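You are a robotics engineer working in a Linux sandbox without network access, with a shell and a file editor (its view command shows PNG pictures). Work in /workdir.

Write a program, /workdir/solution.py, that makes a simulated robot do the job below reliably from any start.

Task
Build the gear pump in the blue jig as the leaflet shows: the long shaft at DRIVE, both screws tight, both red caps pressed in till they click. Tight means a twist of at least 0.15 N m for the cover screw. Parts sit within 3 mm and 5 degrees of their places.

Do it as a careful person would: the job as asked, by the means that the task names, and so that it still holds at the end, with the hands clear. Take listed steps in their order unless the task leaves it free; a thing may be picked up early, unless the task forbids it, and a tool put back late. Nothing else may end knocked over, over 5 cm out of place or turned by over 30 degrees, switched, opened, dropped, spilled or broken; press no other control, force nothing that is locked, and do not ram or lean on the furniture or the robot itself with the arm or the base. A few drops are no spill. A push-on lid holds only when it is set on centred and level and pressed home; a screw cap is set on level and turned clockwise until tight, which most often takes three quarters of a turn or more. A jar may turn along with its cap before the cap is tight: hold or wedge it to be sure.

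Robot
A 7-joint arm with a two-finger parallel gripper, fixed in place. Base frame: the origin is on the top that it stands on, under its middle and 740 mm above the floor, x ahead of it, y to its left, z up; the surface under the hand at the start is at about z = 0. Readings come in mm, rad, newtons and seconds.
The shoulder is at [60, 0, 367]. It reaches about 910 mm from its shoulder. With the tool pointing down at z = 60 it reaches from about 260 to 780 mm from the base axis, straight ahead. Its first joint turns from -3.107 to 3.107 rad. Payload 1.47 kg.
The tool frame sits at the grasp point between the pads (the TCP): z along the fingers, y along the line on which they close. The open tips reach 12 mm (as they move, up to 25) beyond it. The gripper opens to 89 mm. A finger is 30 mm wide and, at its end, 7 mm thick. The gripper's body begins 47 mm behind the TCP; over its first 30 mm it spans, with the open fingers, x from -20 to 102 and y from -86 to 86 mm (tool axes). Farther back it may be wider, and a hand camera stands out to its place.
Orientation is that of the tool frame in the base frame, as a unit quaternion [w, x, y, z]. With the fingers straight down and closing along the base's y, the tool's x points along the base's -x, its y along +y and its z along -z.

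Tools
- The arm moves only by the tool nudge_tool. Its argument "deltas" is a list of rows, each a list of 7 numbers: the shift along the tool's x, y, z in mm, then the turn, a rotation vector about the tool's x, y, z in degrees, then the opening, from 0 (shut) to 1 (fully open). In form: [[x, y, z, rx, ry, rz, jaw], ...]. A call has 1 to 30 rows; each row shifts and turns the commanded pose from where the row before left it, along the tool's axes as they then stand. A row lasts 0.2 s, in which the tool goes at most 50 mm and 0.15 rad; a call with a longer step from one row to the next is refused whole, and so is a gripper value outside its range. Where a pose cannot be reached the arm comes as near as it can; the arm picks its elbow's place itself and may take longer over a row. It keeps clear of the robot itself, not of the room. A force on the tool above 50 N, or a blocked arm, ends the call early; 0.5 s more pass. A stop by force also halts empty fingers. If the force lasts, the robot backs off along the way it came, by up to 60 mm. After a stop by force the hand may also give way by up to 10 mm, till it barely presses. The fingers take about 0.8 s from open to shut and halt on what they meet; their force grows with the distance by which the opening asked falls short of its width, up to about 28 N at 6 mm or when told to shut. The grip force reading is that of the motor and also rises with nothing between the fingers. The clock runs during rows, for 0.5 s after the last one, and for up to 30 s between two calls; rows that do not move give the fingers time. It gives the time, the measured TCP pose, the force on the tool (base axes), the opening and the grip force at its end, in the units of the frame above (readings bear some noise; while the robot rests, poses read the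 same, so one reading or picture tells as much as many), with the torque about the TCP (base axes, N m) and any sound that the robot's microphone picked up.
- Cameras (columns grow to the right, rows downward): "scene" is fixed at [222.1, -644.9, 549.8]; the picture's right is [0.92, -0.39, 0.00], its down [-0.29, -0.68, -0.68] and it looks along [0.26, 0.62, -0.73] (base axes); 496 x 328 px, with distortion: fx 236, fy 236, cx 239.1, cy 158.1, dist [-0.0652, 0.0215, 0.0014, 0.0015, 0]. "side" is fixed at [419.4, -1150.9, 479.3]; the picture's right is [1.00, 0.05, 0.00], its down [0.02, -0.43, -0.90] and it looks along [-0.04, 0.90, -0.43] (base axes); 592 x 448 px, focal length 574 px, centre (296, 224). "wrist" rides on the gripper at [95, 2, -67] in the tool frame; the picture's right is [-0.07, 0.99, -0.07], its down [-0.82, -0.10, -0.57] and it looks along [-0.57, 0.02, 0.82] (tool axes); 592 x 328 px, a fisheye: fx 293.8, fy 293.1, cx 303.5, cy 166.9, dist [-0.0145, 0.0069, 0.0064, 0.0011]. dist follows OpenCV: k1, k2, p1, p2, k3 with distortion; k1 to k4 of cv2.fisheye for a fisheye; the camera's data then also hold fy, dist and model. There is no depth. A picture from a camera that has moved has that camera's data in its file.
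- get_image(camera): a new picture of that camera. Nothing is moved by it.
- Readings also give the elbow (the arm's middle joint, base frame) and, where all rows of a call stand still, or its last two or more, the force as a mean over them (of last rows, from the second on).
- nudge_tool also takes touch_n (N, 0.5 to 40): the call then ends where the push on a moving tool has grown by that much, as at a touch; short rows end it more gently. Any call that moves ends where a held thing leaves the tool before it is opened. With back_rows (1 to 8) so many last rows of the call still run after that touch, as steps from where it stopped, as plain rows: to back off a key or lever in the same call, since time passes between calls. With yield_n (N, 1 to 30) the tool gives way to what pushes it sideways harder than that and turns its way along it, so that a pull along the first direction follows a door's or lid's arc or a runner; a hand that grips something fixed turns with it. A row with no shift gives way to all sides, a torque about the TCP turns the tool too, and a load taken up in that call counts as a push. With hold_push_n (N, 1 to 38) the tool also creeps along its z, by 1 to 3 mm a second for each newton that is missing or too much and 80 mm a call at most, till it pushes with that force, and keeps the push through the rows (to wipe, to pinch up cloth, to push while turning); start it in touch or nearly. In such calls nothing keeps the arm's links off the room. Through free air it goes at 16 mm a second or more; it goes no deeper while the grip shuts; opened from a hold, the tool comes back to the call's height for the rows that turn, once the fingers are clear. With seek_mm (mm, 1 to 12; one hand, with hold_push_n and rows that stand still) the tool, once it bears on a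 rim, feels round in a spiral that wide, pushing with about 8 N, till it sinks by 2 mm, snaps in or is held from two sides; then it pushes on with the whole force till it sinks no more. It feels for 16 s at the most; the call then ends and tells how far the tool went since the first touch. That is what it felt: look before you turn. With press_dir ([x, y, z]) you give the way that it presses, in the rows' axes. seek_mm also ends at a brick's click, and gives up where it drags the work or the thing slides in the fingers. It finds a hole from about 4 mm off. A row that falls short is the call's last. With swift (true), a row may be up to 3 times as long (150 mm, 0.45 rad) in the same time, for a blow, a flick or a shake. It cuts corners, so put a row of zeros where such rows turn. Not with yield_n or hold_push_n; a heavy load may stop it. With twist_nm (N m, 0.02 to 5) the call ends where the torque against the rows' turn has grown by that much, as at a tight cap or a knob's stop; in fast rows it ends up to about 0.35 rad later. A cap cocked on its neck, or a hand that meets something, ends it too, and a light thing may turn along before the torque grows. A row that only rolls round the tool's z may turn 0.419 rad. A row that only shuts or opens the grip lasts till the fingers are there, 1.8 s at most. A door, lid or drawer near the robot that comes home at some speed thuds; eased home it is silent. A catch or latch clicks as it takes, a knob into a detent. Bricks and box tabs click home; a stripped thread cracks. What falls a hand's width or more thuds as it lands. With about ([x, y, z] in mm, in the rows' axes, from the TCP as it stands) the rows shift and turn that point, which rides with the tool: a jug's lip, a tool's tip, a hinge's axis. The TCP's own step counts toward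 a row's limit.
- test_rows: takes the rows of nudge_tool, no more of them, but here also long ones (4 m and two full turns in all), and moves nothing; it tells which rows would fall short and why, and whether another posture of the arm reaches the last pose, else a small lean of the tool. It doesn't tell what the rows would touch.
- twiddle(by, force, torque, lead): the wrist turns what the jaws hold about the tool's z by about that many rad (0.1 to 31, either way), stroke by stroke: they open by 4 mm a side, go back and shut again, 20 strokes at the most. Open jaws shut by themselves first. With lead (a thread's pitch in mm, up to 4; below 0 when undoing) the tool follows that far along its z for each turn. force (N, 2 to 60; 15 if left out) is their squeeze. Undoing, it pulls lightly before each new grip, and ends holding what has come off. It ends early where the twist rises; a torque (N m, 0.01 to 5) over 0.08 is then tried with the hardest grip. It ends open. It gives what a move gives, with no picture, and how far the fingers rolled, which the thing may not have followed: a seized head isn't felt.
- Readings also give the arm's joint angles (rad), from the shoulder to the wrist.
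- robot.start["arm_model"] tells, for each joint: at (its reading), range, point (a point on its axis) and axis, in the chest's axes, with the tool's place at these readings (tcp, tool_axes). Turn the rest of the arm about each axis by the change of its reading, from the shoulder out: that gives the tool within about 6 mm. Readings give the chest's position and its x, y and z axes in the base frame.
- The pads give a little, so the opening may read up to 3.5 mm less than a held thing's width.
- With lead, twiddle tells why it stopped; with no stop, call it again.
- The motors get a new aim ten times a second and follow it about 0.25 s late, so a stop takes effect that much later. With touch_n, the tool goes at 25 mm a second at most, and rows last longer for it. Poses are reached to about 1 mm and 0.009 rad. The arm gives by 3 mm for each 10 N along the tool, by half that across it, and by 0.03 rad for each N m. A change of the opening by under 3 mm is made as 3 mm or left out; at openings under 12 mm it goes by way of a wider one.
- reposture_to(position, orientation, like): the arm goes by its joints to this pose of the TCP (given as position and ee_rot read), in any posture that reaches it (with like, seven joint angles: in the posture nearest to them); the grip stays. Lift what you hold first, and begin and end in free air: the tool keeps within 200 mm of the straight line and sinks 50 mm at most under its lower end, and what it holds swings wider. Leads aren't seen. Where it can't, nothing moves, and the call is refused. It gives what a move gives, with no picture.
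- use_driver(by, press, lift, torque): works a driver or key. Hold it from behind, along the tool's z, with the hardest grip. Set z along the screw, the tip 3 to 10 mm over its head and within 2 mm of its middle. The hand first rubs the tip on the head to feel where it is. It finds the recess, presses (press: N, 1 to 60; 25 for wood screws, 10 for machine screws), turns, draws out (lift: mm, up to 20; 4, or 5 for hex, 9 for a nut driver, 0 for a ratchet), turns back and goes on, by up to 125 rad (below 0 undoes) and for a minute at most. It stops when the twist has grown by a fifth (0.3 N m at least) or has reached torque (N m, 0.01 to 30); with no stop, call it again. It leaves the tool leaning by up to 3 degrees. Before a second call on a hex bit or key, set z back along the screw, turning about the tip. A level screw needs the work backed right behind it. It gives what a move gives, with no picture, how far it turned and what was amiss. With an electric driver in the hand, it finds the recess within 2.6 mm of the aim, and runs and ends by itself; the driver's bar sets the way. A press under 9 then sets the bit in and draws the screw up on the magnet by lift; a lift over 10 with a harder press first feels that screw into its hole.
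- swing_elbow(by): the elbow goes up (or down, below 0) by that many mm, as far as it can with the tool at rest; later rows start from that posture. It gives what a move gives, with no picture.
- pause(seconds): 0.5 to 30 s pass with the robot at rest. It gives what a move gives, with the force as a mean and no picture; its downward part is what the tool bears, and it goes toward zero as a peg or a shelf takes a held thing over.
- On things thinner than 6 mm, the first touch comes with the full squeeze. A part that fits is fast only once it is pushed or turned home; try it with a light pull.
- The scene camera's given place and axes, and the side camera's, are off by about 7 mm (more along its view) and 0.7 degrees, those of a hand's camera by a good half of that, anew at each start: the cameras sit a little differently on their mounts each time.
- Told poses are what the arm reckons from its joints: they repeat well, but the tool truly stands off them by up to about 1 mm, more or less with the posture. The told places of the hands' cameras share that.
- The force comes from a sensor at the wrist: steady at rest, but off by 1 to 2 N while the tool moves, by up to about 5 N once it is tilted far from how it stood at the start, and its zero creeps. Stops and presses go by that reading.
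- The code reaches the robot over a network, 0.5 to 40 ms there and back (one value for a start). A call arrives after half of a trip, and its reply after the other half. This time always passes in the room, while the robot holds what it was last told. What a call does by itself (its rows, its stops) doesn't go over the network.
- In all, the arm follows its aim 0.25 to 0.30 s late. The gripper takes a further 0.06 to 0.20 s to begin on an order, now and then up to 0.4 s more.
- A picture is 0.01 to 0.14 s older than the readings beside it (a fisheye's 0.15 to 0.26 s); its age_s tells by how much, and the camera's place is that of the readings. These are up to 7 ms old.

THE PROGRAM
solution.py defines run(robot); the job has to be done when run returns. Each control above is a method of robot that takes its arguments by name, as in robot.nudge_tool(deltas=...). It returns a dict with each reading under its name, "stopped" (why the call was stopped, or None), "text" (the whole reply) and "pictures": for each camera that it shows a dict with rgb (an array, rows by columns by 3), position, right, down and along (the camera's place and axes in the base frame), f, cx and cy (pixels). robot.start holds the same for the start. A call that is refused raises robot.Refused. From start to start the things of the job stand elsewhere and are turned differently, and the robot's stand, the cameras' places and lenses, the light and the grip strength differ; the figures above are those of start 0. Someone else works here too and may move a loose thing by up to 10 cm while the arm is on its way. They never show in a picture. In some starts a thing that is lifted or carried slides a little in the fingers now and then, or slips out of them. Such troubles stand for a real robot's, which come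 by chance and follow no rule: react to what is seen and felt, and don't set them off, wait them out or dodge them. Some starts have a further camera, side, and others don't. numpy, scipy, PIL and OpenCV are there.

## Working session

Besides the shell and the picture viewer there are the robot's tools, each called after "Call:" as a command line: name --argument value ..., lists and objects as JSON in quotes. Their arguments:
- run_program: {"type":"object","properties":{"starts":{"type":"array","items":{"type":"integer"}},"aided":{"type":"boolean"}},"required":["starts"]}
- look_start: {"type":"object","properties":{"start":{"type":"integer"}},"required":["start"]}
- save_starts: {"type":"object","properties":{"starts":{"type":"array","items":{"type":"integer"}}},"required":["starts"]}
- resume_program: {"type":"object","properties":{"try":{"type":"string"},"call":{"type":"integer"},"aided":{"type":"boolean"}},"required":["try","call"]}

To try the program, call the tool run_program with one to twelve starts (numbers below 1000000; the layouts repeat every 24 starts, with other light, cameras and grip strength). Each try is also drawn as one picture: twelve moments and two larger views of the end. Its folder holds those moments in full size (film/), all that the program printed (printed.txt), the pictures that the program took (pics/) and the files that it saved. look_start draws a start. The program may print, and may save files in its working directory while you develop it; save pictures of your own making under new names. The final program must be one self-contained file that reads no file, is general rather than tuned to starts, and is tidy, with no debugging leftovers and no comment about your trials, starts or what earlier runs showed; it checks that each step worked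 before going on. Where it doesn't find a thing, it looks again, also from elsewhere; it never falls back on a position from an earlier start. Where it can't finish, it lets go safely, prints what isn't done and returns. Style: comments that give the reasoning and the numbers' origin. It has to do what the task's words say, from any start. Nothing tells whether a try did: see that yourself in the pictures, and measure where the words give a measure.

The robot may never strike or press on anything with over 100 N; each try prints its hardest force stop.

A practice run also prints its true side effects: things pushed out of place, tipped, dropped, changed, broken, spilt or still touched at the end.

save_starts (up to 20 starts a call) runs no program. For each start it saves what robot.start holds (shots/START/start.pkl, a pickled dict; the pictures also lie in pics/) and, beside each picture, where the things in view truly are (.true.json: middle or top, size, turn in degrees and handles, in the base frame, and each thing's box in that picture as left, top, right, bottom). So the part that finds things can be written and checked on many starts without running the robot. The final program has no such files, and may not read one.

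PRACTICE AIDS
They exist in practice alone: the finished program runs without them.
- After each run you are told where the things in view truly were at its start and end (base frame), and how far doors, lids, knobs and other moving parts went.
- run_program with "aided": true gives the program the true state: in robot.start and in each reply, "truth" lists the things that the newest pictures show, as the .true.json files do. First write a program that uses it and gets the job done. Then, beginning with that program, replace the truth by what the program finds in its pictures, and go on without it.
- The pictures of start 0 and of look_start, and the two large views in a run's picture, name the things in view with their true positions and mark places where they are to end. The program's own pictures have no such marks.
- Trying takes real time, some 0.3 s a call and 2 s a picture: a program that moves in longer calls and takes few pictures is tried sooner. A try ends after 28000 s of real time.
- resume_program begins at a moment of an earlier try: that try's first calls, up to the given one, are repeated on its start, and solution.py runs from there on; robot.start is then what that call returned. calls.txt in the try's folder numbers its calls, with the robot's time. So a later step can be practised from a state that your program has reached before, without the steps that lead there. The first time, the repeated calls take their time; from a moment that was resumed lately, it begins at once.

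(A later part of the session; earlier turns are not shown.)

```bash
cd /workdir && cat src/01_geometry.py src/02_parts.py
```

```text
"""Builds the gear pump in the blue jig, in the order of the leaflet.

The wrist camera finds the jig and is calibrated on it, then finds the parts by their colour and
outline. Each part is looked at again just before it is taken. Grips and paths are chosen against
a height map of the bench. Each step is checked by touch, by sound or by the wrist's torque.

Lengths are in mm, forces in N, angles in degrees (joint angles in rad). A pose is a 4 x 4 matrix
in the base frame; the helpers also take stacks of poses.
"""
import copy
import itertools
from collections import namedtuple

import cv2
import numpy as np
from scipy.optimize import least_squares
from scipy.spatial.transform import Rotation


class Setback(Exception):
    """One attempt went wrong; the step can be tried again after a new look."""


class NoWay(Setback):
    """The arm cannot get to a pose; it has not moved."""


class CannotFinish(Exception):
    """The job has to be left unfinished."""


# ---------------------------------------------------------------------------------------------
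# Geometry
# ---------------------------------------------------------------------------------------------

def shift(x, y, z):
    offset = np.stack(np.broadcast_arrays(x, y, z), -1)
    pose = np.tile(np.eye(4), offset.shape[:-1] + (1, 1))
    pose[..., :3, 3] = offset
    return pose


def spin(axis, degrees):
    angle = np.radians(np.asarray(degrees, float))
    i, j = {"x": (1, 2), "y": (2, 0), "z": (0, 1)}[axis]
    pose = np.tile(np.eye(4), angle.shape + (1, 1))
    pose[..., i, i] = pose[..., j, j] = np.cos(angle)
    pose[..., j, i], pose[..., i, j] = np.sin(angle), -np.sin(angle)
    return pose


def rigid(position, rotation):
    pose = shift(*position)
    pose[:3, :3] = rotation
    return pose


def twist(values):
    """The pose for a shift and a rotation vector (degrees), given as six numbers."""
    return rigid(values[:3], Rotation.from_rotvec(np.radians(values[3:6])).as_matrix())


def untwist(pose):
    return np.r_[pose[:3, 3], np.degrees(Rotation.from_matrix(pose[:3, :3]).as_rotvec())]


inverse = np.linalg.inv


def place(pose, points):
    return np.asarray(points, float) @ np.swapaxes(pose[..., :3, :3], -1, -2) + pose[..., None, :3, 3]


def point(pose, x=0.0, y=0.0, z=0.0):
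    return (pose @ np.array([x, y, z, 1.0]))[..., :3]


def raised(pose, height):
    return shift(0, 0, height) @ pose


def facing(heading, lean=0.0):
    """Tool axes. The camera looks toward the heading; a lean above 0 swings the fingers that way."""
    return spin("z", heading) @ spin("y", 180 - np.asarray(lean, float))


def bearing(vector):
    return np.degrees(np.arctan2(vector[..., 1], vector[..., 0]))


def heading_of(pose):
    """The heading of a tool pose, or the yaw of a part: both keep their y axis level."""
    return bearing(pose[..., :3, 1]) - 90


def tilt_of(pose):
    return np.degrees(np.arccos(np.clip(pose[..., 2, 2], -1, 1)))


def wrap(degrees, period=360):
    return (degrees + period / 2) % period - period / 2


def unit(vectors):
    return vectors / (np.linalg.norm(vectors, axis=-1, keepdims=True) + 1e-9)


def combinations(*axes):
    """All combinations of the given values, as one flat array for each axis."""
    return [grid.ravel() for grid in np.meshgrid(*[np.asarray(a, float) for a in axes], indexing="ij")]


def block(xs, ys, zs, spacing):
    axes = [np.linspace(a, b, int(np.ceil(abs(b - a) / spacing)) + 1) for a, b in (xs, ys, zs)]
    return np.stack(combinations(*axes), -1)


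def circle(x, y, z, radius, count=24):
    angle = np.arange(count) * 2 * np.pi / count
    return np.c_[x + radius * np.cos(angle), y + radius * np.sin(angle), np.full(count, float(z))]


def rectangle(x0, x1, y0, y1, z=0.0):
    return np.array([[x0, y0, z], [x1, y0, z], [x1, y1, z], [x0, y1, z]], float)


def loop(points):
    """An edge is a list of short pieces, each a row of its middle and its span. This one is closed."""
    return np.c_[points, (np.roll(points, -1, 0) - np.roll(points, 1, 0)) / 2]


def stretch(start, end, spacing=2.5):
    """A straight edge."""
    start, end = np.asarray(start, float), np.asarray(end, float)
    count = max(2, int(np.linalg.norm(end - start) / spacing))
    points = start + (np.arange(count)[:, None] + 0.5) / count * (end - start)
    return np.c_[points, np.tile((end - start) / count, (count, 1))]


def sides(corners, inset, spacing):
    """The edges of a polygon, without its corners."""
    pairs = zip(corners, np.roll(corners, -1, 0))
    return np.vstack([stretch(a + inset * unit(b - a), b - inset * unit(b - a), spacing) for a, b in pairs])


# ---------------------------------------------------------------------------------------------
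# The kinds of part
# ---------------------------------------------------------------------------------------------
# All sizes of the parts, the jig and the racks were measured in calibrated wrist pictures and with
# the jaws. A part's frame sits in the middle of its underside as it stands in the pump. For an eye
# given in that frame, a kind tells its edges and its swatches: points of a known material.

def from_above(eye):
    return unit(eye)[2] > 0.68


class Slab:
    """End plate, housing or cover: 92 x 54 with rounded corners. Rings are (x, y, z, radius)."""
    rests = (0,)
    reversible = False
    DOWEL_HOLES = ((-33, -16), (33, 16))
    SCREW_HOLES = ((33, -16), (-33, 16))
    OUTLINE = np.vstack([circle(x, y, 0, 9.5, 16)[np.arange(4 * k, 4 * k + 5) % 16]
                         for k, (x, y) in enumerate([(36.5, 17.5), (-36.5, 17.5), (-36.5, -17.5), (36.5, -17.5)])])

    def __init__(self, name, material, top, rings, period):
        self.name, self.material, self.length, self.period = name, material, top, period
        self.skin = np.vstack([self.OUTLINE, self.OUTLINE + [0, 0, top], block((-36, 36), (-27, 27), (0, 0), 9)])
        rims = [sides(rectangle(-46, 46, -27, 27, top - 0.5), 9, 4)]
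        rims += [loop(circle(x, y, top - 0.4, 5.4, 12)) for x, y in self.DOWEL_HOLES]
        rims += [loop(circle(x, y, top - 0.4, 4.6, 12)) for x, y in self.SCREW_HOLES]
        for x, y, z, radius in rings:
            rim = loop(circle(x, y, z - 0.4, radius, int(2.2 * radius)))
            rims.append(rim[rim[:, 0] * x >= 0])        # the housing's two bores run into each other
        self.rims = np.vstack(rims)
        self.bosses = [circle(*ring) for ring in rings if ring[2] > top]
        self.marks = {material: np.vstack([rectangle(-20, 20, -22, 22, top), circle(0, 0, top, 38, 2)])}

    def edges(self, eye):
        return self.rims

    def swatches(self, eye):
        return self.marks

    def yaws(self, tilt):
        return np.arange(0, self.period, 4.0)

    def resting(self, tilt):
        return np.eye(4)

    def obstacles(self, pose):
        return [place(pose, points) for points in [self.skin] + self.bosses]


class Turned:
    """A part made of round sections, each given as (from z, to z, radius)."""
    period = 360

    def __init__(self, name, material, sections, rests, reversible=False, bore=0):
        self.name, self.material, self.sections = name, material, np.array(sections, float)
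        self.rests, self.reversible, self.bore = rests, reversible, bore
        self.length = self.sections[-1, 1]
        self.skin = np.vstack([circle(0, 0, z, radius, 12) for low, high, radius in sections for z in (low, high)])

    def edges(self, eye):
        rows = np.vstack([rows for section in self.sections for rows in self.section_edges(eye, *section)])
        # On a plain part only the outline shows, where the line of sight misses the part both before
        # and behind. Teeth and metal end faces also stand out against the part itself.
        steps = np.arange(1, 45, 1.2)
        if self.material in ("red", "black") or not (from_above(eye) or isinstance(self, Gear)):
            steps = np.r_[steps, -steps]
        rows = rows[~self.contains(rows[:, None, :3] + steps[:, None] * unit(eye - rows[:, :3])[:, None]).any(1)]
        if self.bore and from_above(eye):
            rows = np.vstack([rows, loop(circle(0, 0, self.length, self.bore, 16))])
        return rows

    def contains(self, points):
        z, out = points[..., 2], np.hypot(points[..., 0], points[..., 1])
        radius = self.sections[np.searchsorted(self.sections[:-1, 1], z), 2]
        near_step = np.abs(z[..., None] - self.sections[:-1, 1]).min(-1, initial=1) < 0.2
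        return (z > 0.2) & (z < self.length - 0.2) & (out < np.where(near_step, self.sections[0, 2], radius) - 0.7)

    def section_edges(self, eye, low, high, radius):
        rows = [loop(circle(0, 0, z, radius - 0.5, 16)) for z in (low, high)]       # the rims are chamfered
        aside = np.hypot(*eye[:2])
        if aside > 3 * radius:
            for side in (-1, 1):
                tangent = spin("z", bearing(eye) + side * np.degrees(np.arccos(radius / aside)))
                rows.append(stretch(point(tangent, radius, 0, low + 0.5), point(tangent, radius, 0, high - 0.5),
                                    2 * np.linalg.norm(eye) / aside))
        return rows

    def swatches(self, eye):
        if from_above(eye):
            return {self.material: circle(0, 0, self.length, (self.bore + self.sections[-1, 2]) / 2, 8)}
        return {self.material: np.c_[np.zeros((8, 2)), np.linspace(2.5, self.length - 2.5, 8)]}

    def yaws(self, tilt):
        """Steps in which the ends move by about 3 mm."""
        if tilt % 180 == 0:
            return np.zeros(1)
        return np.arange(0, 180 if self.reversible and tilt == 90 else 360, 360 / round(self.length))

    def resting(self, tilt):
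        """The pose at that tilt with the middle over the origin and the lowest point at z = 0."""
        pose = spin("y", tilt) @ shift(0, 0, -self.length / 2)
        return raised(pose, -place(pose, self.skin)[:, 2].min())

    def obstacles(self, pose):
        return list(place(pose, self.skin).reshape(len(self.sections), -1, 3))


class Gear(Turned):
    """Ten teeth, from radius 9.4 to 15, on a 12 mm shaft."""
    period = 36
    FACE = 29.6
    TOOTH = np.array([[9.4, -1.4, 0], [12, -1.7, 0], [14.8, -0.7, 0], [14.8, 0.7, 0], [12, 1.7, 0], [9.4, 1.4, 0]])

    def __init__(self, name, length, rests, reversible):
        super().__init__(name, "steel", [(0, 12, 6), (12, self.FACE, 15), (self.FACE, length, 6)], rests, reversible)
        self.corners = place(spin("z", np.arange(0, 360, self.period)), self.TOOTH).reshape(-1, 3)
        self.spans = np.roll(self.corners, -1, 0) - self.corners

    def contains(self, points):
        out = np.hypot(points[..., 0], points[..., 1])
        aside = out * np.abs(np.sin(np.radians(wrap(bearing(points), self.period))))
        return super().contains(points) & ((out < 9.2) | (aside < np.interp(out, [9.4, 12, 14.8], [1.1, 1.4, 0.5])))

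    def section_edges(self, eye, low, high, radius):
        # From above, the shaft's end is the clearest mark, and what lies under the teeth is in the dark.
        above = from_above(eye)
        if high != self.FACE:
            return super().section_edges(eye, low, high, radius) * (1 if not above else 2 if high > self.FACE else 0)
        rows = [np.c_[self.corners + self.spans / 2 + [0, 0, z], self.spans] for z in ([high] if above else [low, high])]
        lit = np.cross(self.spans, eye - self.corners)[:, 2] < 0
        ridges = [] if above else self.corners[lit != np.roll(lit, 1)]
        return rows + [stretch(corner + [0, 0, low], corner + [0, 0, high], 4) for corner in ridges
                       if np.linalg.norm(corner) > 11]

    def resting(self, tilt):
        """A lying gear rests on two teeth, wherever its shaft ends."""
        pose = super().resting(tilt) @ spin("z", self.period / 2)
        if abs(tilt) < 20:
            return pose
        return raised(pose, -place(pose @ shift(0, 0, self.sections[1, :2]), self.corners)[..., 2].min())

    def yaws(self, tilt):
        return super().yaws(tilt) if tilt else np.arange(0, self.period, 6.0)


DRIVE_X = -12.5         # where the drive shaft stands; the idler's is opposite
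PORTS = ((0, -17.4), (0, 17.4))
BOSS_TOP = 17.6         # the shaft seal and the disc over the idler stand this high on the cover

END_PLATE = Slab("end plate", "grey", 18, [(x, 0, 18, 9.4) for x in (DRIVE_X, -DRIVE_X)], period=180)
HOUSING = Slab("housing", "green", 18, [(x, 0, 18, 15.7) for x in (DRIVE_X, -DRIVE_X)], period=180)
COVER = Slab("cover", "grey", 16, [(DRIVE_X, 0, BOSS_TOP, 8.9), (DRIVE_X, 0, BOSS_TOP, 6.2), (-DRIVE_X, 0, BOSS_TOP, 8.2)]
             + [(x, y, 16, 5.6) for x, y in PORTS], period=360)
COVER.marks["brass"] = circle(DRIVE_X, 0, BOSS_TOP, 7.6, 8)     # the seal tells the cover's way round

# The rests are the tilts at which a part lies still: on an end, on a flank or on two rims.
BUSH = Turned("bush", "brass", [(0, 14, 9)], rests=(0, 90), reversible=True, bore=6.2)
DOWEL = Turned("dowel", "bright", [(0, 42, 5)], rests=(0, 90), reversible=True)
DRIVE_GEAR = Gear("drive gear", 67.6, rests=(0, 90, 103, 115), reversible=False)
IDLER_GEAR = Gear("idler gear", 41.6, rests=(0, 54, 90), reversible=True)
SCREW = Turned("screw", "black", [(0, 40, 3.9), (40, 48, 6.5)], rests=(85.5,))
CAP = Turned("cap", "red", [(0, 8, 5.1), (8, 20, 8)], rests=(0, 90, 180))
```

```bash
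cd /workdir && cat src/03_robot.py
```

```text
# ---------------------------------------------------------------------------------------------
# The robot's shape and the room around it
# ---------------------------------------------------------------------------------------------

def tip_reach(opening):
    """How far the fingertips stand beyond the TCP: they swing on 55 mm links, from 12 to 25 mm."""
    return np.sqrt(55 ** 2 - (np.asarray(opening) / 2 - 9.5) ** 2) - 30


def both_sides(*blocks):
    points = np.vstack(blocks)
    return np.vstack([points, points * [1, -1, 1]])


def finger_points(opening):
    """The fingers in the tool frame: 30 wide, 7 thick at the end and 13 from 14 mm up."""
    inner, tip = opening / 2, tip_reach(opening)
    return both_sides(block((-15, 15), (inner, inner + 7), (tip - 7, tip), 4),
                      block((-15, 15), (inner, inner + 13), (tip - 35, tip - 14), 7))


# Gripper body, connector box, camera with its bracket, and wrist, as measured in side pictures.
HAND_BODY = np.vstack([block((-27, 27), (-50, 50), (-47, -75), 14),
                       block((-37, 37), (-52, 52), (-90, -150), 18),
                       block((-55, -30), (-20, 20), (-85, -125), 13),
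                       block((75, 110), (-18, 18), (-62, -105), 12),
                       block((40, 70), (-10, 10), (-95, -135), 15)]
                      + [circle(0, 0, z, 47, 14) for z in range(-165, -290, -20)])
WRIST_LENGTH = 247      # from the TCP back to the level of the sixth joint (arm_model)
WRIST_REACH = 712       # that point's reach from the shoulder, less 10 mm to keep the elbow bent


def body_points(opening):
    inner, tip = opening / 2, tip_reach(opening)
    return np.vstack([HAND_BODY,
                      both_sides(block((-18, 18), (inner + 2, inner + 18), (tip - 52, tip - 38), 12),
                                 block((-15, 15), (inner + 18, inner + 44), (-65, tip - 58), 14))])


class Chain:
    """Kinematics of the arm, from robot.start["arm_model"]. Works on stacks of postures."""

    def __init__(self, start, tool):
        model = start["arm_model"]
        chest = rigid(start["chest position"], np.array(start["chest axes"]).T)
        self.rest = np.array(model["at"])
        self.low, self.high = np.array(model["range"]).T
        self.points = place(chest, model["point"])
        self.axes = unit(np.array(model["axis"]) @ chest[:3, :3].T)
        self.skews = [np.cross(np.eye(3), axis) for axis in self.axes]
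        self.tool = tool
        self.shoulder = self.points[0]

    def forward(self, postures):
        """The tool's pose, and a point and the axis of each joint."""
        angles = np.atleast_2d(postures) - self.rest
        pose = np.tile(np.eye(4), (len(angles), 1, 1))
        points, axes = [], []
        for angle, centre, axis, skew in zip(angles.T, self.points, self.axes, self.skews):
            points.append(point(pose, *centre))
            axes.append(pose[:, :3, :3] @ axis)
            step = np.tile(np.eye(4), (len(angles), 1, 1))
            angle = angle[:, None, None]
            step[:, :3, :3] += np.sin(angle) * skew + (1 - np.cos(angle)) * (skew @ skew)
            step[:, :3, 3] = centre - step[:, :3, :3] @ centre
            pose = pose @ step
        return pose @ self.tool, np.stack(points, 1), np.stack(axes, 1)

    def follow(self, goals, postures, rounds=25):
        """Damped least squares from the given postures. Also tells which ones got there."""
        postures = np.array(np.atleast_2d(postures), float)
        scale = 300     # mm that count as much as one rad
        for left in range(rounds, 0, -1):
            pose, points, axes = self.forward(postures)
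            turn = goals[..., :3, :3] @ np.swapaxes(pose[:, :3, :3], 1, 2)
            error = np.c_[(goals[..., :3, 3] - pose[:, :3, 3]) / scale,
                          Rotation.from_matrix(turn).as_rotvec()][..., None]
            columns = np.concatenate([np.cross(axes, pose[:, None, :3, 3] - points) / scale, axes], 2)
            jacobian = np.swapaxes(columns, 1, 2)
            # The spare joint keeps the elbow up; the last rounds only close the error.
            drift = np.zeros(postures.shape + (1,))
            drift[:, 2, 0] = -0.3 * postures[:, 2] * (left > 10)
            gain = columns @ inverse(jacobian @ columns + 1e-3 * np.eye(6))
            step = (gain @ (error - jacobian @ drift) + drift)[..., 0]
            step *= np.minimum(1, 0.4 / (np.abs(step).max(1, keepdims=True) + 1e-9))
            postures = np.clip(postures + step, self.low + 0.08, self.high - 0.08)
        return postures, np.linalg.norm(error[..., 0], axis=1) * scale < 1

    def solve(self, goal):
        """Postures that reach the goal, the plainest first."""
        base = np.radians(bearing(point(goal, z=-WRIST_LENGTH) - self.shoulder))
        seeds = [[base, 0.3, 0, 1.8, forearm, 1.2, roll] for forearm in (-1, 0, 1) for roll in (-2, 0, 2)]
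        postures, there = self.follow(goal, seeds, 40)
        postures = postures[there & (np.abs(postures[:, 2]) < 0.6)]
        return postures[np.argsort(np.abs(postures[:, [2, 4, 6]]) @ [1, 0.3, 0.1])]

    def forearm_points(self, postures):
        """The underside of the wrist and the forearm, a tube of 58 mm radius."""
        joints = self.forward(postures)[1]
        share = np.linspace(0, 1, 7)[:, None]
        centres = np.concatenate([joints[:, 5:6] + share * (joints[:, 3:4] - joints[:, 5:6]),
                                  (joints[:, 5:6] + joints[:, 6:7]) / 2], 1)
        bowl = np.vstack([circle(0, 0, -10, 57, 8), circle(0, 0, -45, 37, 8), [[0, 0, -58]]])
        return (centres[:, :, None] + bowl).reshape(len(joints), -1, 3)


class HeightMap:
    """Everything on the bench stands on it, so one height for each square millimetre will do.

    An obstacle is a set of points: their hull in plan, as high as the highest of them. A pose that
    clears the map can also be reached and left straight from above.
    """
    CORNER = np.array([-500, -1100])
    SIZE = (2200, 1700)

    def __init__(self, table, obstacles):
        self.table = table
        self.obstacles = sorted(obstacles, key=lambda points: points[:, 2].max())
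        self.layers = {}

    def layer(self, margin):
        """The map with every obstacle grown sideways by the margin."""
        if margin not in self.layers:
            heights = np.full(self.SIZE, self.table, np.float32)
            rim = circle(0, 0, 0, max(margin - 0.5, 0), 12)[:, :2]      # drawing adds half a cell
            for points in self.obstacles:
                grown = (points[:, None, :2] + rim - self.CORNER).reshape(-1, 2)
                hull = cv2.convexHull(np.round(grown * 16).astype(np.int32))
                cv2.fillConvexPoly(heights, hull, float(points[:, 2].max()), shift=4)
            self.layers[margin] = heights
        return self.layers[margin]

    def above(self, points, margin):
        cells = np.round(points[..., :2] - self.CORNER).astype(np.int32)
        rows, columns = cells[..., 1].clip(0, self.SIZE[0] - 1), cells[..., 0].clip(0, self.SIZE[1] - 1)
        return points[..., 2] - self.layer(margin)[rows, columns]

    def headroom(self, points, margin):
        return self.above(points, margin).min(-1)

    def hides(self, points, eye):
        """Which points cannot be seen from the eye."""
        rays = points[..., None, :] + np.arange(3, 130, 4)[:, None] * unit(eye - points)[..., None, :]
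        return self.headroom(rays, 0) < 0


# The robot's own stand, the post on it and the arm's foot, as measured in the fixed cameras.
STAND = [rectangle(-140, 140, -135, 220, 105), circle(-105, 175, 900, 50), circle(60, 0, 420, 70)]


# ---------------------------------------------------------------------------------------------
# Moving the arm
# ---------------------------------------------------------------------------------------------

class Arm:
    """The robot's controls, in terms of poses."""
    MARGIN = 12         # kept all round on the way from place to place

    def __init__(self, robot):
        self.robot = robot
        self.sounds = ""
        self.take(robot.start)
        self.chain = Chain(robot.start, self.pose)
        self.opening = self.width       # the opening last asked for
        self.load = np.zeros((0, 3))    # points of the held part, in the tool frame

    def take(self, reply):
        w, x, y, z = reply["ee_rot"]
        self.pose = rigid(reply["position"], Rotation.from_quat([x, y, z, w]).as_matrix())
        self.posture = np.array(reply["joint angles"])
        self.force = np.array(reply["contact_force"])
        self.torque = np.array(reply["wrist_torque"])
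        self.width = reply["width"]
        self.stopped = reply.get("stopped") or ""
        self.sounds += " ".join(line for line in reply.get("text", "").splitlines() if line.startswith("heard"))

    @property
    def height(self):
        return self.pose[2, 3]

    @property
    def tip_height(self):
        return point(self.pose, z=tip_reach(self.width))[2]

    def row(self, motion=(0, 0, 0, 0, 0, 0), opening=None):
        opening = self.opening if opening is None else opening
        jaw = min(1.0, (opening + 0.5) / 89.3) if opening > 0 else 0.0   # from the width readings
        return [float(value) for value in motion] + [float(jaw)]

    def run(self, rows, **options):
        """Runs the rows, 30 to a call. Returns why they were stopped, or ""."""
        for first in range(0, len(rows), 30):
            self.take(self.robot.nudge_tool(deltas=rows[first:first + 30], **options))
            self.check_load()
            if self.stopped:
                break
        return self.stopped

    def check_load(self):
        if len(self.load) and ("left the tool" in self.stopped or self.width < 3):
            self.load = self.load[:0]
            raise Setback("the part slipped out of the fingers")

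    def line(self, start, goal, step):
        """Rows for a straight move; 8 degrees a row is just under the 0.15 rad allowed."""
        motion = untwist(inverse(start) @ goal)
        count = int(max(1, np.ceil(np.linalg.norm(motion[:3]) / step), np.ceil(np.linalg.norm(motion[3:]) / 8)))
        poses = [twist(motion * k / count) for k in range(count + 1)]
        return [self.row(untwist(inverse(a) @ b)) for a, b in zip(poses, poses[1:])]

    def move(self, *goals, step=40, **options):
        """Straight lines through the goals. A still row at each lets the lagging arm catch up."""
        rows = []
        for start, goal in zip((self.pose,) + goals, goals):
            rows += self.line(start, goal, step) + [self.row()]
        return self.run(rows, **options)

    def settle(self, goal):
        """Takes out what a move fell short by. Steps under 0.4 mm are lost in the joints."""
        for _ in range(2):
            error = untwist(inverse(self.pose) @ goal)
            if np.linalg.norm(point(goal)[:2] - point(self.pose)[:2]) > 0.4 or np.abs(error[3:]).max() > 0.5:
                self.move(goal)

    def feel(self, goal, step=2.5, force=3):
        """Creeps toward the goal and tells whether something was touched on the way.

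        3 N is above the 1 to 2 N by which the reading is off in motion.
        """
        return bool(self.move(goal, step=step, touch_n=force))

    def give(self, force):
        """How the tool shifts and turns (base axes) under a force.

        The stated 3 mm for 10 N along the tool and half that across, plus the joints' own give;
        their stiffness (N m per rad) is fitted to pose readings under load.
        """
        pose, points, axes = (values[0] for values in self.chain.forward(self.posture))
        levers = np.cross(axes, point(pose) - points)
        angles = levers @ force / 1000 / [1700, 1450, 700, 580, 1300, 1900, 800]
        along = self.pose[:3, 2]
        return np.array([angles @ levers + 0.15 * (force + along * (along @ force)), np.degrees(angles @ axes)])

    def press(self, force, floor, until=lambda: False):
        """Pushes straight down, harder step by step, till the tool is at the floor or sinks no more.

        Left to itself the arm would give sideways and cock the part, so that is made up for.
        Returns the tool's lowest height.
        """
        start, sunk = self.pose, 1
        for _ in range(16):
            if self.height < floor or until() or (self.force[2] > force - 2.5 and sunk < 0.3):
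                break
            drift = [(point(start) - point(self.pose)) * [1, 1, 0], untwist(start @ inverse(self.pose))[3:]]
            before = self.height
            self.ease(0.7 * np.array(drift) - self.give([0, 0, min(self.force[2] + 8, force)] - self.force))
            sunk = before - self.height
            if self.stopped:
                break
        lowest = self.height
        if self.force[2] > 5:
            self.ease(self.give(self.force))
        return lowest

    def ease(self, motion):
        half = self.row((motion @ self.pose[:3, :3]).ravel() / 2)
        self.run([half, half, self.row()])

    def jaws(self, opening):
        self.opening = opening
        if opening > 0:
            self.load = self.load[:0]
        self.run([self.row()])

    def headroom(self, room, poses, opening):
        """The least height of the hand and its load over what lies within the margin."""
        points = np.vstack([finger_points(opening), body_points(opening), self.load])
        return room.headroom(place(poses, points), self.MARGIN)

    def within_reach(self, poses):
        return np.linalg.norm(point(poses, z=-WRIST_LENGTH) - self.chain.shoulder, axis=-1) < WRIST_REACH

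    def posture_for(self, room, goal, lift=0):
        """A posture that reaches the goal clear of the room and can rise from there, or None."""
        if not self.within_reach(goal):
            return None
        for posture in self.chain.solve(goal)[:3]:
            if room.headroom(self.chain.forearm_points(posture), 0)[0] > 5:
                if not lift or self.chain.follow(raised(goal, lift), posture, 12)[1][0]:
                    return posture
        return None

    def route(self, room, goal, posture, opening):
        """The lowest way that clears the room: straight up, across by the joints, straight down."""
        ends = np.stack([self.pose, goal])
        lowest = ends[:, 2, 3] + np.maximum(0, self.MARGIN - self.headroom(room, ends, opening))
        for level in np.arange(lowest.min(), 480, 15):
            tops = raised(ends, np.maximum(lowest, level) - ends[:, 2, 3])
            (first, last), there = self.chain.follow(tops, [self.posture, posture], 12)
            postures = first + np.linspace(0, 1, 41)[:, None] * (last - first)
            path = self.chain.forward(postures)[0]
            if (there[1] and self.headroom(room, path, opening).min() > self.MARGIN - 2
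                    and room.headroom(self.chain.forearm_points(postures), 0).min() > 5):
                return tops, last, path
        raise NoWay("no clear way was found for the arm")

    def travel(self, room, goal, opening=None):
        """Goes to the goal from above; on the way the jaws take the opening, if one is given."""
        posture = self.posture_for(room, goal)
        if posture is None:
            raise NoWay("the arm cannot reach the pose")
        (top, over), last, path = self.route(room, goal, posture, max(self.width, opening or 0))
        rise = [top] if top[2, 3] > self.height + 1 else []
        if np.abs(last - self.posture).max() < 0.6:
            # Over so short a way the straight line is as good as the joints' own.
            if rise:
                self.move(top)
            self.opening = self.opening if opening is None else opening
            self.move(over, goal)
        else:
            if rise:
                self.move(top)
            x, y, z, w = Rotation.from_matrix(over[:3, :3]).as_quat().tolist()
            try:
                self.take(self.robot.reposture_to(position=point(over).tolist(),
                                                  orientation=[w, x, y, z], like=last.tolist()))
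                self.check_load()
            except self.robot.Refused:
                stations = [self.pose, *path[4:-1:4], over]
                self.run([row for a, b in zip(stations, stations[1:]) for row in self.line(a, b, 45)])
            if not self.stopped:
                self.opening = self.opening if opening is None else opening
                self.move(goal)
        if np.abs(untwist(inverse(self.pose) @ goal)).max() > 4:
            raise Setback(f"the arm did not get to its pose ({self.stopped})")
```

```bash
cd /workdir && cat src/04_camera.py src/05_search.py
```

```text
# ---------------------------------------------------------------------------------------------
# Pictures
# ---------------------------------------------------------------------------------------------

def ramp(values, low, high):
    return np.clip((values - low) / (high - low), 0, 1)


class View:
    """A picture with its camera. Colours are kept as logarithms: light then only adds to them."""

    def __init__(self, picture, mount=np.eye(4), hand=None):
        self.picture = picture
        axes = np.array([picture["right"], picture["down"], picture["along"]]).T
        self.told = rigid(picture["position"], axes)
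        self.pose = self.told @ mount
        # The 6 keeps the grain in black areas from turning into large steps.
        self.colour = np.log(cv2.GaussianBlur(picture["rgb"].astype(np.float32), (0, 0), 0.6) + 6)
        self.clear = np.zeros(self.colour.shape[:2], np.uint8)
        self.clear[3:-3, 3:-3] = 1
        self.top_colour, self.materials = None, {}
        if hand is not None:
            self.mask_hand(*hand)

    def mask_hand(self, tool, opening):
        """Blanks the fingers and their links, with room for the error of the camera's mount."""
        inner, tip = opening / 2, tip_reach(opening)
        slack = 1.0 if np.abs(self.pose - self.told).max() > 1e-6 else 5.0
        for side in (-1, 1):
            for outer, near, far in ((7, 0, 15), (13, 14, 40), (20, 33, 55), (45, 50, 75)):
                corners = block((-16 - slack, 16 + slack), (inner - slack, inner + outer + slack),
                                (tip - far, tip - near + slack), 100) * [1, side, 1]
                self.cover(place(tool, corners))

    def cover(self, points, rim=0):
        """Blanks a small convex thing, and so many pixels round it."""
        hull = cv2.convexHull(np.round(self.project(points)).astype(np.int32))
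        cv2.fillConvexPoly(self.clear, hull, 0)
        cv2.polylines(self.clear, [hull], True, 0, 2 * rim + 1)

    def blank(self, corners):
        """Blanks a flat polygon; its sides are curved in the picture."""
        cv2.fillPoly(self.clear, [np.round(self.project(sides(corners, 0, 5)[:, :3])).astype(np.int32)], 0)

    def copy(self):
        twin = copy.copy(self)
        twin.clear = self.clear.copy()
        return twin

    def learn_materials(self, top_points):
        """Maps from 0 to 1 of how well each pixel fits each material, given points of the bench top.

        Colours are taken relative to that top's, which cancels the light and the camera's cast.
        """
        pixels = self.project(top_points)
        self.top_colour = np.median(self.sample(self.colour, pixels)[self.shows(pixels)], 0)
        red, green, blue = cv2.split(cv2.GaussianBlur(self.colour, (0, 0), 0.7) - self.top_colour)
        warm, yellow = red - green, green - blue
        grey = ramp(np.hypot(warm - 0.09, yellow + 0.05), 0.4, 0.2)
        # The top is a little green even in shadow, and bare steel is not.
        steel = grey * ramp(0.6 * warm - 0.4 * yellow, 0.005, 0.06)
        self.materials = {
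            "red": ramp(warm, 0.35, 0.9),
            "brass": ramp(warm + yellow, 0.15, 0.4) * ramp(warm, 0.9, 0.6) * ramp(warm, -0.05, 0.1),
            "green": ramp(-warm, 0.1, 0.25) * ramp(yellow, -0.05, 0.08),
            "black": grey * ramp(green, -0.3, -0.9),
            "grey": grey,
            "steel": steel,
            "bright": steel * ramp(green, -0.7, -0.3)}

    def tinted(self, material):
        """This view with the material's map as a fourth colour, to bring out the outline of such a part."""
        twin = copy.copy(self)
        twin.colour = np.dstack([self.colour, self.top_colour.mean() + 0.3 * self.materials[material]])
        return twin

    @property
    def eye(self):
        return point(self.pose)

    def project(self, points, pose=None):
        pose = self.pose if pose is None else pose
        x, y, z = np.moveaxis((points - pose[:3, 3]) @ pose[:3, :3], -1, 0)
        lens = self.picture
        off_axis = np.arctan2(np.hypot(x, y), z)
        if lens.get("model") == "fisheye":
            bent = off_axis * np.polyval([*lens["dist"][::-1], 1], off_axis ** 2)
            u, v = np.array([x, y]) * bent / (np.hypot(x, y) + 1e-9)
        else:
            k1, k2, p1, p2, k3 = lens["dist"] if lens.get("dist") is not None else np.zeros(5)
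            x, y = np.array([x, y]) / np.maximum(z, 1)
            r2 = x * x + y * y
            radial = np.polyval([k3, k2, k1, 1], r2)
            u = x * radial + 2 * p1 * x * y + p2 * (r2 + 2 * x * x)
            v = y * radial + p1 * (r2 + 2 * y * y) + 2 * p2 * x * y
        pixels = np.stack([lens["cx"] + lens["f"] * u, lens["cy"] + lens.get("fy", lens["f"]) * v], -1)
        # Beyond 1.05 rad the fisheye's corners are black and the other lens models fold back.
        return np.where(off_axis[..., None] < 1.05, pixels, pixels * 0 + 5000 * unit(np.stack([u, v], -1)))

    @staticmethod
    def sample(image, pixels, method=cv2.INTER_LINEAR):
        # cv2.remap takes maps of under 32767 rows, so the pixels go in as rows of 512.
        flat = pixels.reshape(-1, 2).astype(np.float32)
        padded = np.vstack([flat, np.zeros((512 - len(flat) % 512, 2), np.float32)]).reshape(-1, 512, 2)
        values = cv2.remap(image, padded, None, method, borderMode=cv2.BORDER_REPLICATE)
        return values.reshape(-1, *image.shape[2:])[:len(flat)].reshape(pixels.shape[:-1] + image.shape[2:])

    def shows(self, pixels):
        return self.sample(self.clear, pixels, cv2.INTER_NEAREST) > 0

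    def plan(self, image, frame, xs, ys):
        """The image as seen from straight above, on the plane z = 0 of the frame."""
        x, y = np.meshgrid(xs, ys)
        pixels = self.project(place(frame, np.stack([x, y, 0 * x], -1)))
        return self.sample(image, pixels), self.shows(pixels)

    def trace(self, pose, edges):
        """Where the edges of a thing at this pose fall in the picture, and their normals there."""
        pixels = self.project(place(pose, edges[:, :3]))
        along = unit(self.project(place(pose, edges[:, :3] + 0.1 * edges[:, 3:])) - pixels)
        return pixels, along[..., ::-1] * [1, -1]

    def support(self, pixels, normals):
        """From 0 to 1: how clearly the colour changes across each piece of edge and not along it."""
        across, along = (np.mean((self.sample(self.colour, pixels + way) - self.sample(self.colour, pixels - way)) ** 2, -1)
                         for way in (normals, normals[..., ::-1] * [1, -1]))
        return np.maximum(across - 2 * along, 0) / (across + along + 0.08 ** 2)     # grain gives about 0.03

    def find_edges(self, pixels, normals, reach):
        """The strongest step of colour near each pixel, along its normal, and a weight for it."""
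        offsets = np.arange(-reach - 1, reach + 1.01, 0.25)
        lines = pixels[:, None] + offsets[:, None] * normals[:, None]
        sideways = (normals[:, ::-1] * [1, -1])[:, None]
        # Blur is symmetric in plain brightness, so the step is located there.
        profile = sum(np.exp(self.sample(self.colour, lines + k * sideways, cv2.INTER_CUBIC)) for k in (-0.7, 0, 0.7))
        steps = np.linalg.norm(profile[:, 4:] - profile[:, :-4], axis=2)
        contrast = steps / np.linalg.norm(profile[:, 2:-2], axis=2)
        offsets = offsets[2:-2]
        peaks = (steps[:, 1:-1] >= steps[:, 2:]) & (steps[:, 1:-1] >= steps[:, :-2])
        merit = (contrast * np.exp(-0.5 * (offsets / reach) ** 2))[:, 1:-1] * peaks
        rows, best = np.arange(len(pixels)), merit.argmax(1) + 1
        before, at, after = (steps[rows, best + k] for k in (-1, 0, 1))
        offset = offsets[best] + 0.125 * np.clip((before - after) / (before - 2 * at + after - 1e-6), -1, 1)
        found = pixels + offset[:, None] * normals
        return found, np.clip(contrast[rows, best] / 0.12, 0, 1) * peaks.any(1) * self.shows(found)


def apparent_lengths(edges, eye):
    return np.linalg.norm(np.cross(edges[:, 3:], unit(eye - edges[:, :3])), axis=1)


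def fit_edges(views, model, start, spread, reaches):
    """Moves a model till its edges lie on those of the pictures.

    model.poses(values, view) gives the thing's pose and the camera's, model.edges(pose, view) the
    edges that can be seen. The spread says how far each value is expected to be from its start.
    Returns the values and the share of the edges that were found within a pixel.
    """
    values = start = np.array(start, float)
    for reach in reaches:
        matches = []
        for view in views:
            pose, view.pose = model.poses(values, view)
            edges = model.edges(pose, view)
            pixels, normals = view.trace(pose, edges)
            seen = view.shows(pixels) & (apparent_lengths(edges, point(inverse(pose), *view.eye)) > 0.8)
            if seen.any():
                matches.append((view, edges[seen, :3], normals[seen],
                                *view.find_edges(pixels[seen], normals[seen], reach)))
        if not matches:
            return values, 0.0
        weights = np.concatenate([match[-1] for match in matches])

        def misses(trial):
            rows = []
            for view, points, normals, found, _ in matches:
                pose, camera = model.poses(trial, view)
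                rows.append(((view.project(place(pose, points), camera) - found) * normals).sum(1))
            return np.concatenate(rows)

        values = least_squares(lambda trial: np.r_[misses(trial) * weights, 0.3 * (trial - start) / spread],
                               values, loss="cauchy", f_scale=max(0.4, reach / 4), max_nfev=12).x
    return values, float(np.mean(weights * (np.abs(misses(values)) < 1)))


# ---------------------------------------------------------------------------------------------
# The jig
# ---------------------------------------------------------------------------------------------
# Its frame sits in the middle of its top, with the DRIVE mark on the -y side.

JIG_THICKNESS = 10
JIG_OUTLINE = rectangle(-75, 75, -45, 45)
JIG_STOPS = ([rectangle(47, 56, -16, 16, 10) * [x, 1, 1] for x in (-1, 1)]
             + [rectangle(26, 42, 28, 36, 10) * [x, y, 1] for x in (-1, 1) for y in (-1, 1)])
DRIVE_MARK = np.array([[DRIVE_X - 5.5, -36.3, 0], [DRIVE_X + 5.5, -36.3, 0], [DRIVE_X, -28.8, 0]])


def far_sides(rim, eye):
    """On a block's near sides its top meets a flank of the same colour, which gives no clean edge."""
    return rim[np.cross(rim[:, 3:], eye - rim[:, :3])[:, 2] > 0]


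class JigModel:
    """Values: the jig's x, y, z and yaw, then the six errors of the wrist camera's mount."""
    RIM = sides(JIG_OUTLINE, 4, 6)
    MARKS = np.vstack([sides(DRIVE_MARK, 1, 2)]
                      + [loop(circle(x, y, 0, 4.25, 16)) for x in (-66, 66) for y in (-36, 36)])

    @staticmethod
    def poses(values, view):
        return shift(*values[:3]) @ spin("z", values[3]), view.told @ twist(values[4:])

    def edges(self, pose, view):
        return np.vstack([far_sides(self.RIM, point(inverse(pose), *view.eye)), self.MARKS])


def blue_patches(view):
    """Blue patches at table height, as (misfit to the jig's size, pose)."""
    red, green, blue = np.moveaxis(view.colour, -1, 0)
    mask = ((blue - red > 0.4) & (blue - green > 0.14)).astype(np.float32)
    cell = 2.5
    xs, ys = np.arange(-300, 900, cell), np.arange(-850, 850, cell)
    plan, seen = view.plan(mask, shift(0, 0, JIG_THICKNESS / 2), xs, ys)
    plan = cv2.morphologyEx(((plan > 0.5) & seen).astype(np.uint8), cv2.MORPH_CLOSE, np.ones((3, 3)))
    patches = []
    for outline in cv2.findContours(plan, cv2.RETR_EXTERNAL, cv2.CHAIN_APPROX_SIMPLE)[0]:
        (x, y), size, yaw = cv2.minAreaRect((outline * cell + [xs[0], ys[0]]).astype(np.float32))
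        area = cv2.contourArea(outline) * cell ** 2
        if area > 2500 and max(size) < 240:
            misfit = abs(max(size) / 150 - 1) + abs(min(size) / 90 - 1) + 1 - area / np.prod(size)
            patches.append((misfit, shift(x, y, JIG_THICKNESS / 2) @ spin("z", yaw + 90 * (size[0] < size[1]))))
    return patches


def mark_yellowness(view, jig):
    """How yellow the yellowest spot is where the jig's DRIVE arrow ought to be."""
    plan, seen = view.plan(view.colour, jig, np.arange(-21, -4), np.arange(-41, -25))
    return np.where(seen, plan[..., 0] - plan[..., 2], -1).max()


# ---------------------------------------------------------------------------------------------
# Finding the leaflet and the parts
# ---------------------------------------------------------------------------------------------

LEAFLET = place(spin("x", 62), rectangle(-211, 211, 0, 297))        # an A3 sheet that leans back


def find_leaflet(views, table):
    """The leaflet's pose behind the jig: where an A3 outline is brighter inside than outside."""
    rim = np.vstack([stretch(a, b, 25) for a, b in zip(LEAFLET, np.roll(LEAFLET, -1, 0))])
    inward = np.cross(point(spin("x", 62), z=1), unit(rim[:, 3:]))
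    best = table
    for steps, band in (((range(-300, 400, 14), range(70, 380, 10), range(-36, 37, 3)), 9),
                        ((range(-12, 13, 2), range(-9, 10), np.arange(-3, 3.1, 0.5)), 3)):
        x, y, yaw = combinations(*steps)
        poses = best @ shift(x, y, 0) @ spin("z", yaw)
        gain, count = 0, 0
        for view, chunk in itertools.product(views, np.array_split(np.arange(len(rim)), 6)):
            inner, outer = (view.project(place(poses, (rim[:, :3] + k * band * inward)[chunk])) for k in (1, -1))
            red = np.ascontiguousarray(view.colour[..., 0])
            seen = view.shows(inner) & view.shows(outer)
            gain = gain + (np.clip((view.sample(red, inner) - view.sample(red, outer)) / 0.3, -1, 1) * seen).sum(1)
            count = count + seen.sum(1)
        # An outline that is mostly out of sight must not win on a few points.
        score = gain / (count + 20)
        best = poses[score.argmax()]
    return best, score.max()


class Plan:
    """A patch of the bench seen from straight above, merged from several views, at any height."""
    CELL = 1.5
    PAD = 40        # cells all round, so that a part near the border can be laid over the maps

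    def __init__(self, views, frame, half_x, half_y):
        self.views, self.frame = views, frame
        self.xs, self.ys = (np.arange(-half, half, self.CELL) for half in (half_x, half_y))
        self.levels = {}

    def level(self, height):
        """Maps, 0 to 255, of the edges in eight directions and of the materials at that height."""
        height = 5 * round(height / 5)
        if height not in self.levels:
            frame = raised(self.frame, height)
            sums, total = {}, 1e-4
            for view in self.views:
                layers, seen = view.plan(np.dstack([view.colour, *view.materials.values()]), frame, self.xs, self.ys)
                maps = dict(zip(view.materials, np.moveaxis(layers[..., 3:], -1, 0)))
                colour = np.dstack([layers[..., :3], 0.3 * maps["steel"]])
                x, y, z = point(inverse(frame), *view.eye)
                # Outlines keep their shape only when seen steeply, so those views count most.
                weight = (z * z / (z * z + (self.xs - x) ** 2 + (self.ys[:, None] - y) ** 2)) ** 4
                weight = (weight * cv2.erode(seen.astype(np.uint8), None)).astype(np.float32)
                dx, dy = (cv2.Sobel(colour, -1, *order, scale=0.25) for order in ((1, 0), (0, 1)))
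                xx, xy, yy = ((a * b).mean(2) for a, b in ((dx, dx), (dx, dy), (dy, dy)))
                for k in range(8):
                    across = (yy - xx) * np.cos(k * np.pi / 4).item() - 2 * xy * np.sin(k * np.pi / 4).item()
                    maps[k] = cv2.dilate(np.maximum(across, 0) / (xx + yy + 0.1 ** 2), np.ones((2, 2)))
                sums = {key: sums.get(key, 0) + weight * image for key, image in maps.items()}
                total = total + weight
            self.levels[height] = {key: np.pad((255 * image / total).astype(np.uint8), self.PAD)
                                   for key, image in sums.items()}
        return self.levels[height]

    def match(self, points, keys):
        """For each cell, the mean of the named maps at these offsets from it."""
        total = np.zeros((len(self.ys), len(self.xs)), np.uint16)
        for (x, y, z), key in zip(points, keys):
            row, column = self.PAD + round(y / self.CELL), self.PAD + round(x / self.CELL)
            total += self.level(z)[key][row:row + len(self.ys), column:column + len(self.xs)]
        return total / np.float32(255 * len(points))

    def search(self, kind, tilt, free, count):
        """The likeliest poses of such a part at rest on the free cells, the best first."""
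        rest = kind.resting(tilt)
        eye = point(inverse(rest), z=1000)
        edges = kind.edges(eye)
        edges = edges[apparent_lengths(edges, eye) > 0.7 * np.linalg.norm(edges[:, 3:], axis=1)]
        edges = edges[::1 + len(edges) // 120]
        yaws, scores = kind.yaws(tilt), []
        for pose in spin("z", yaws) @ rest:
            score = self.match(place(pose, edges[:, :3]), np.round(bearing(edges[:, 3:] @ pose[:3, :3].T) / 22.5) % 8)
            for name, points in kind.swatches(eye).items():
                score *= ramp(self.match(place(pose, points), [name] * len(points)), 0, 0.7)
            scores.append(score * free)
        scores = np.array(scores)
        for _ in range(count):
            # At each of the best places, the three best ways round are passed on.
            _, row, column = np.unravel_index(scores.argmax(), scores.shape)
            top, left = max(row - 8, 0), max(column - 8, 0)
            near = scores[:, top:row + 9, left:column + 9]
            for _ in range(3):
                k, row, column = np.unravel_index(near.argmax(), near.shape)
                if near[k, row, column] > 0.12:
                    yield self.frame @ shift(self.xs[left + column], self.ys[top + row], 0) @ spin("z", yaws[k])
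                near[np.abs(wrap(yaws - yaws[k])) < 30] = 0
            near[:] = 0


class Sighting:
    """A part fitted to some views. Values: x, y, z and yaw from a spot on its support, and its tilt.

    What lies below the floor is hidden in a hole.
    """

    def __init__(self, views, kind, spot, tilt=0, floor=-np.inf, reaches=(4, 2.5, 1.5)):
        self.kind, self.spot, self.floor = kind, spot, floor
        # A lying gear may be propped on something or hang over an edge, so its tilt is left open.
        spread = [3, 3, 0.1, 10, 2 if tilt and isinstance(kind, Gear) else 0.01]
        values, _ = fit_edges(views, self, [0, 0, 0, 0, tilt], spread, reaches)
        self.fitted = self.poses(values, views[0])[0]
        self.quality, length = rate(views, self, self.fitted)
        # Each view is off by up to a millimetre, which the fit takes up as a false height.
        # So the part is slid along the line of sight, back onto its support.
        ray = sum(unit(point(self.fitted, z=kind.length / 2) - view.eye) for view in views) @ spot[:3, :3]
        self.spot = spot @ shift(*values[:3] - ray * values[2] / ray[2]) @ spin("z", values[3])
        self.tilt = values[4]
        self.pose = self.spot @ kind.resting(self.tilt)
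        # Clutter alone reaches a quality of about 0.2; of two good fits the larger explains more.
        self.evidence = (self.quality - 0.2) * np.sqrt(length)

    def poses(self, values, view):
        return self.spot @ shift(*values[:3]) @ spin("z", values[3]) @ self.kind.resting(values[4]), view.pose

    def edges(self, pose, view):
        edges = self.kind.edges(point(inverse(pose), *view.eye))
        return edges[place(pose, edges[:, :3])[:, 2] > self.floor]

    @property
    def middle(self):
        return point(self.pose, z=self.kind.length / 2)

    def overlaps(self, other):
        """No two parts can bring their axes within 8 mm, and no two gears their teeth within 24."""
        if isinstance(self.kind, Gear) and isinstance(other.kind, Gear):
            if np.linalg.norm((point(self.pose, z=21) - point(other.pose, z=21))[:2]) < 22:
                return True
        mine, theirs = (place(s.pose, block((0, 0), (0, 0), (4, s.kind.length - 4), 4))[:, :2] for s in (self, other))
        return np.linalg.norm(mine[:, None] - theirs, axis=2).min() < (7 if self.kind is SCREW else 10)


def rate(views, model, pose):
    """How much of the part's outline and colour the views bear out, and the length of outline seen."""
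    found, length, fits = 0, 1e-9, {}
    for view in views:
        eye = point(inverse(pose), *view.eye)
        edges = model.edges(pose, view)
        pixels, normals = view.trace(pose, edges)
        lengths = apparent_lengths(edges, eye) * view.shows(pixels)
        found, length = found + lengths @ view.support(pixels, normals), length + lengths.sum()
        for name, points in model.kind.swatches(eye).items():
            pixels = view.project(place(pose, points))
            fits.setdefault(name, []).extend(view.sample(view.materials[name], pixels)[view.shows(pixels)])
    colour = np.prod([ramp(sum(values) / (len(values) + 1), 0.15, 0.6) for values in fits.values()])
    return colour * found / length, length / len(views)


def nearest_views(views, target, count=3):
    """The views from nearest by that show the target, without those from much farther off."""
    showing = [view for view in views if view.shows(view.project(target + circle(0, 0, 0, 8, 6))).mean() > 0.4]
    showing.sort(key=lambda view: np.linalg.norm(view.eye - target))
    return [view for view in showing[:count]
            if np.linalg.norm(view.eye - target) < 1.3 * np.linalg.norm(showing[0].eye - target)]
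```

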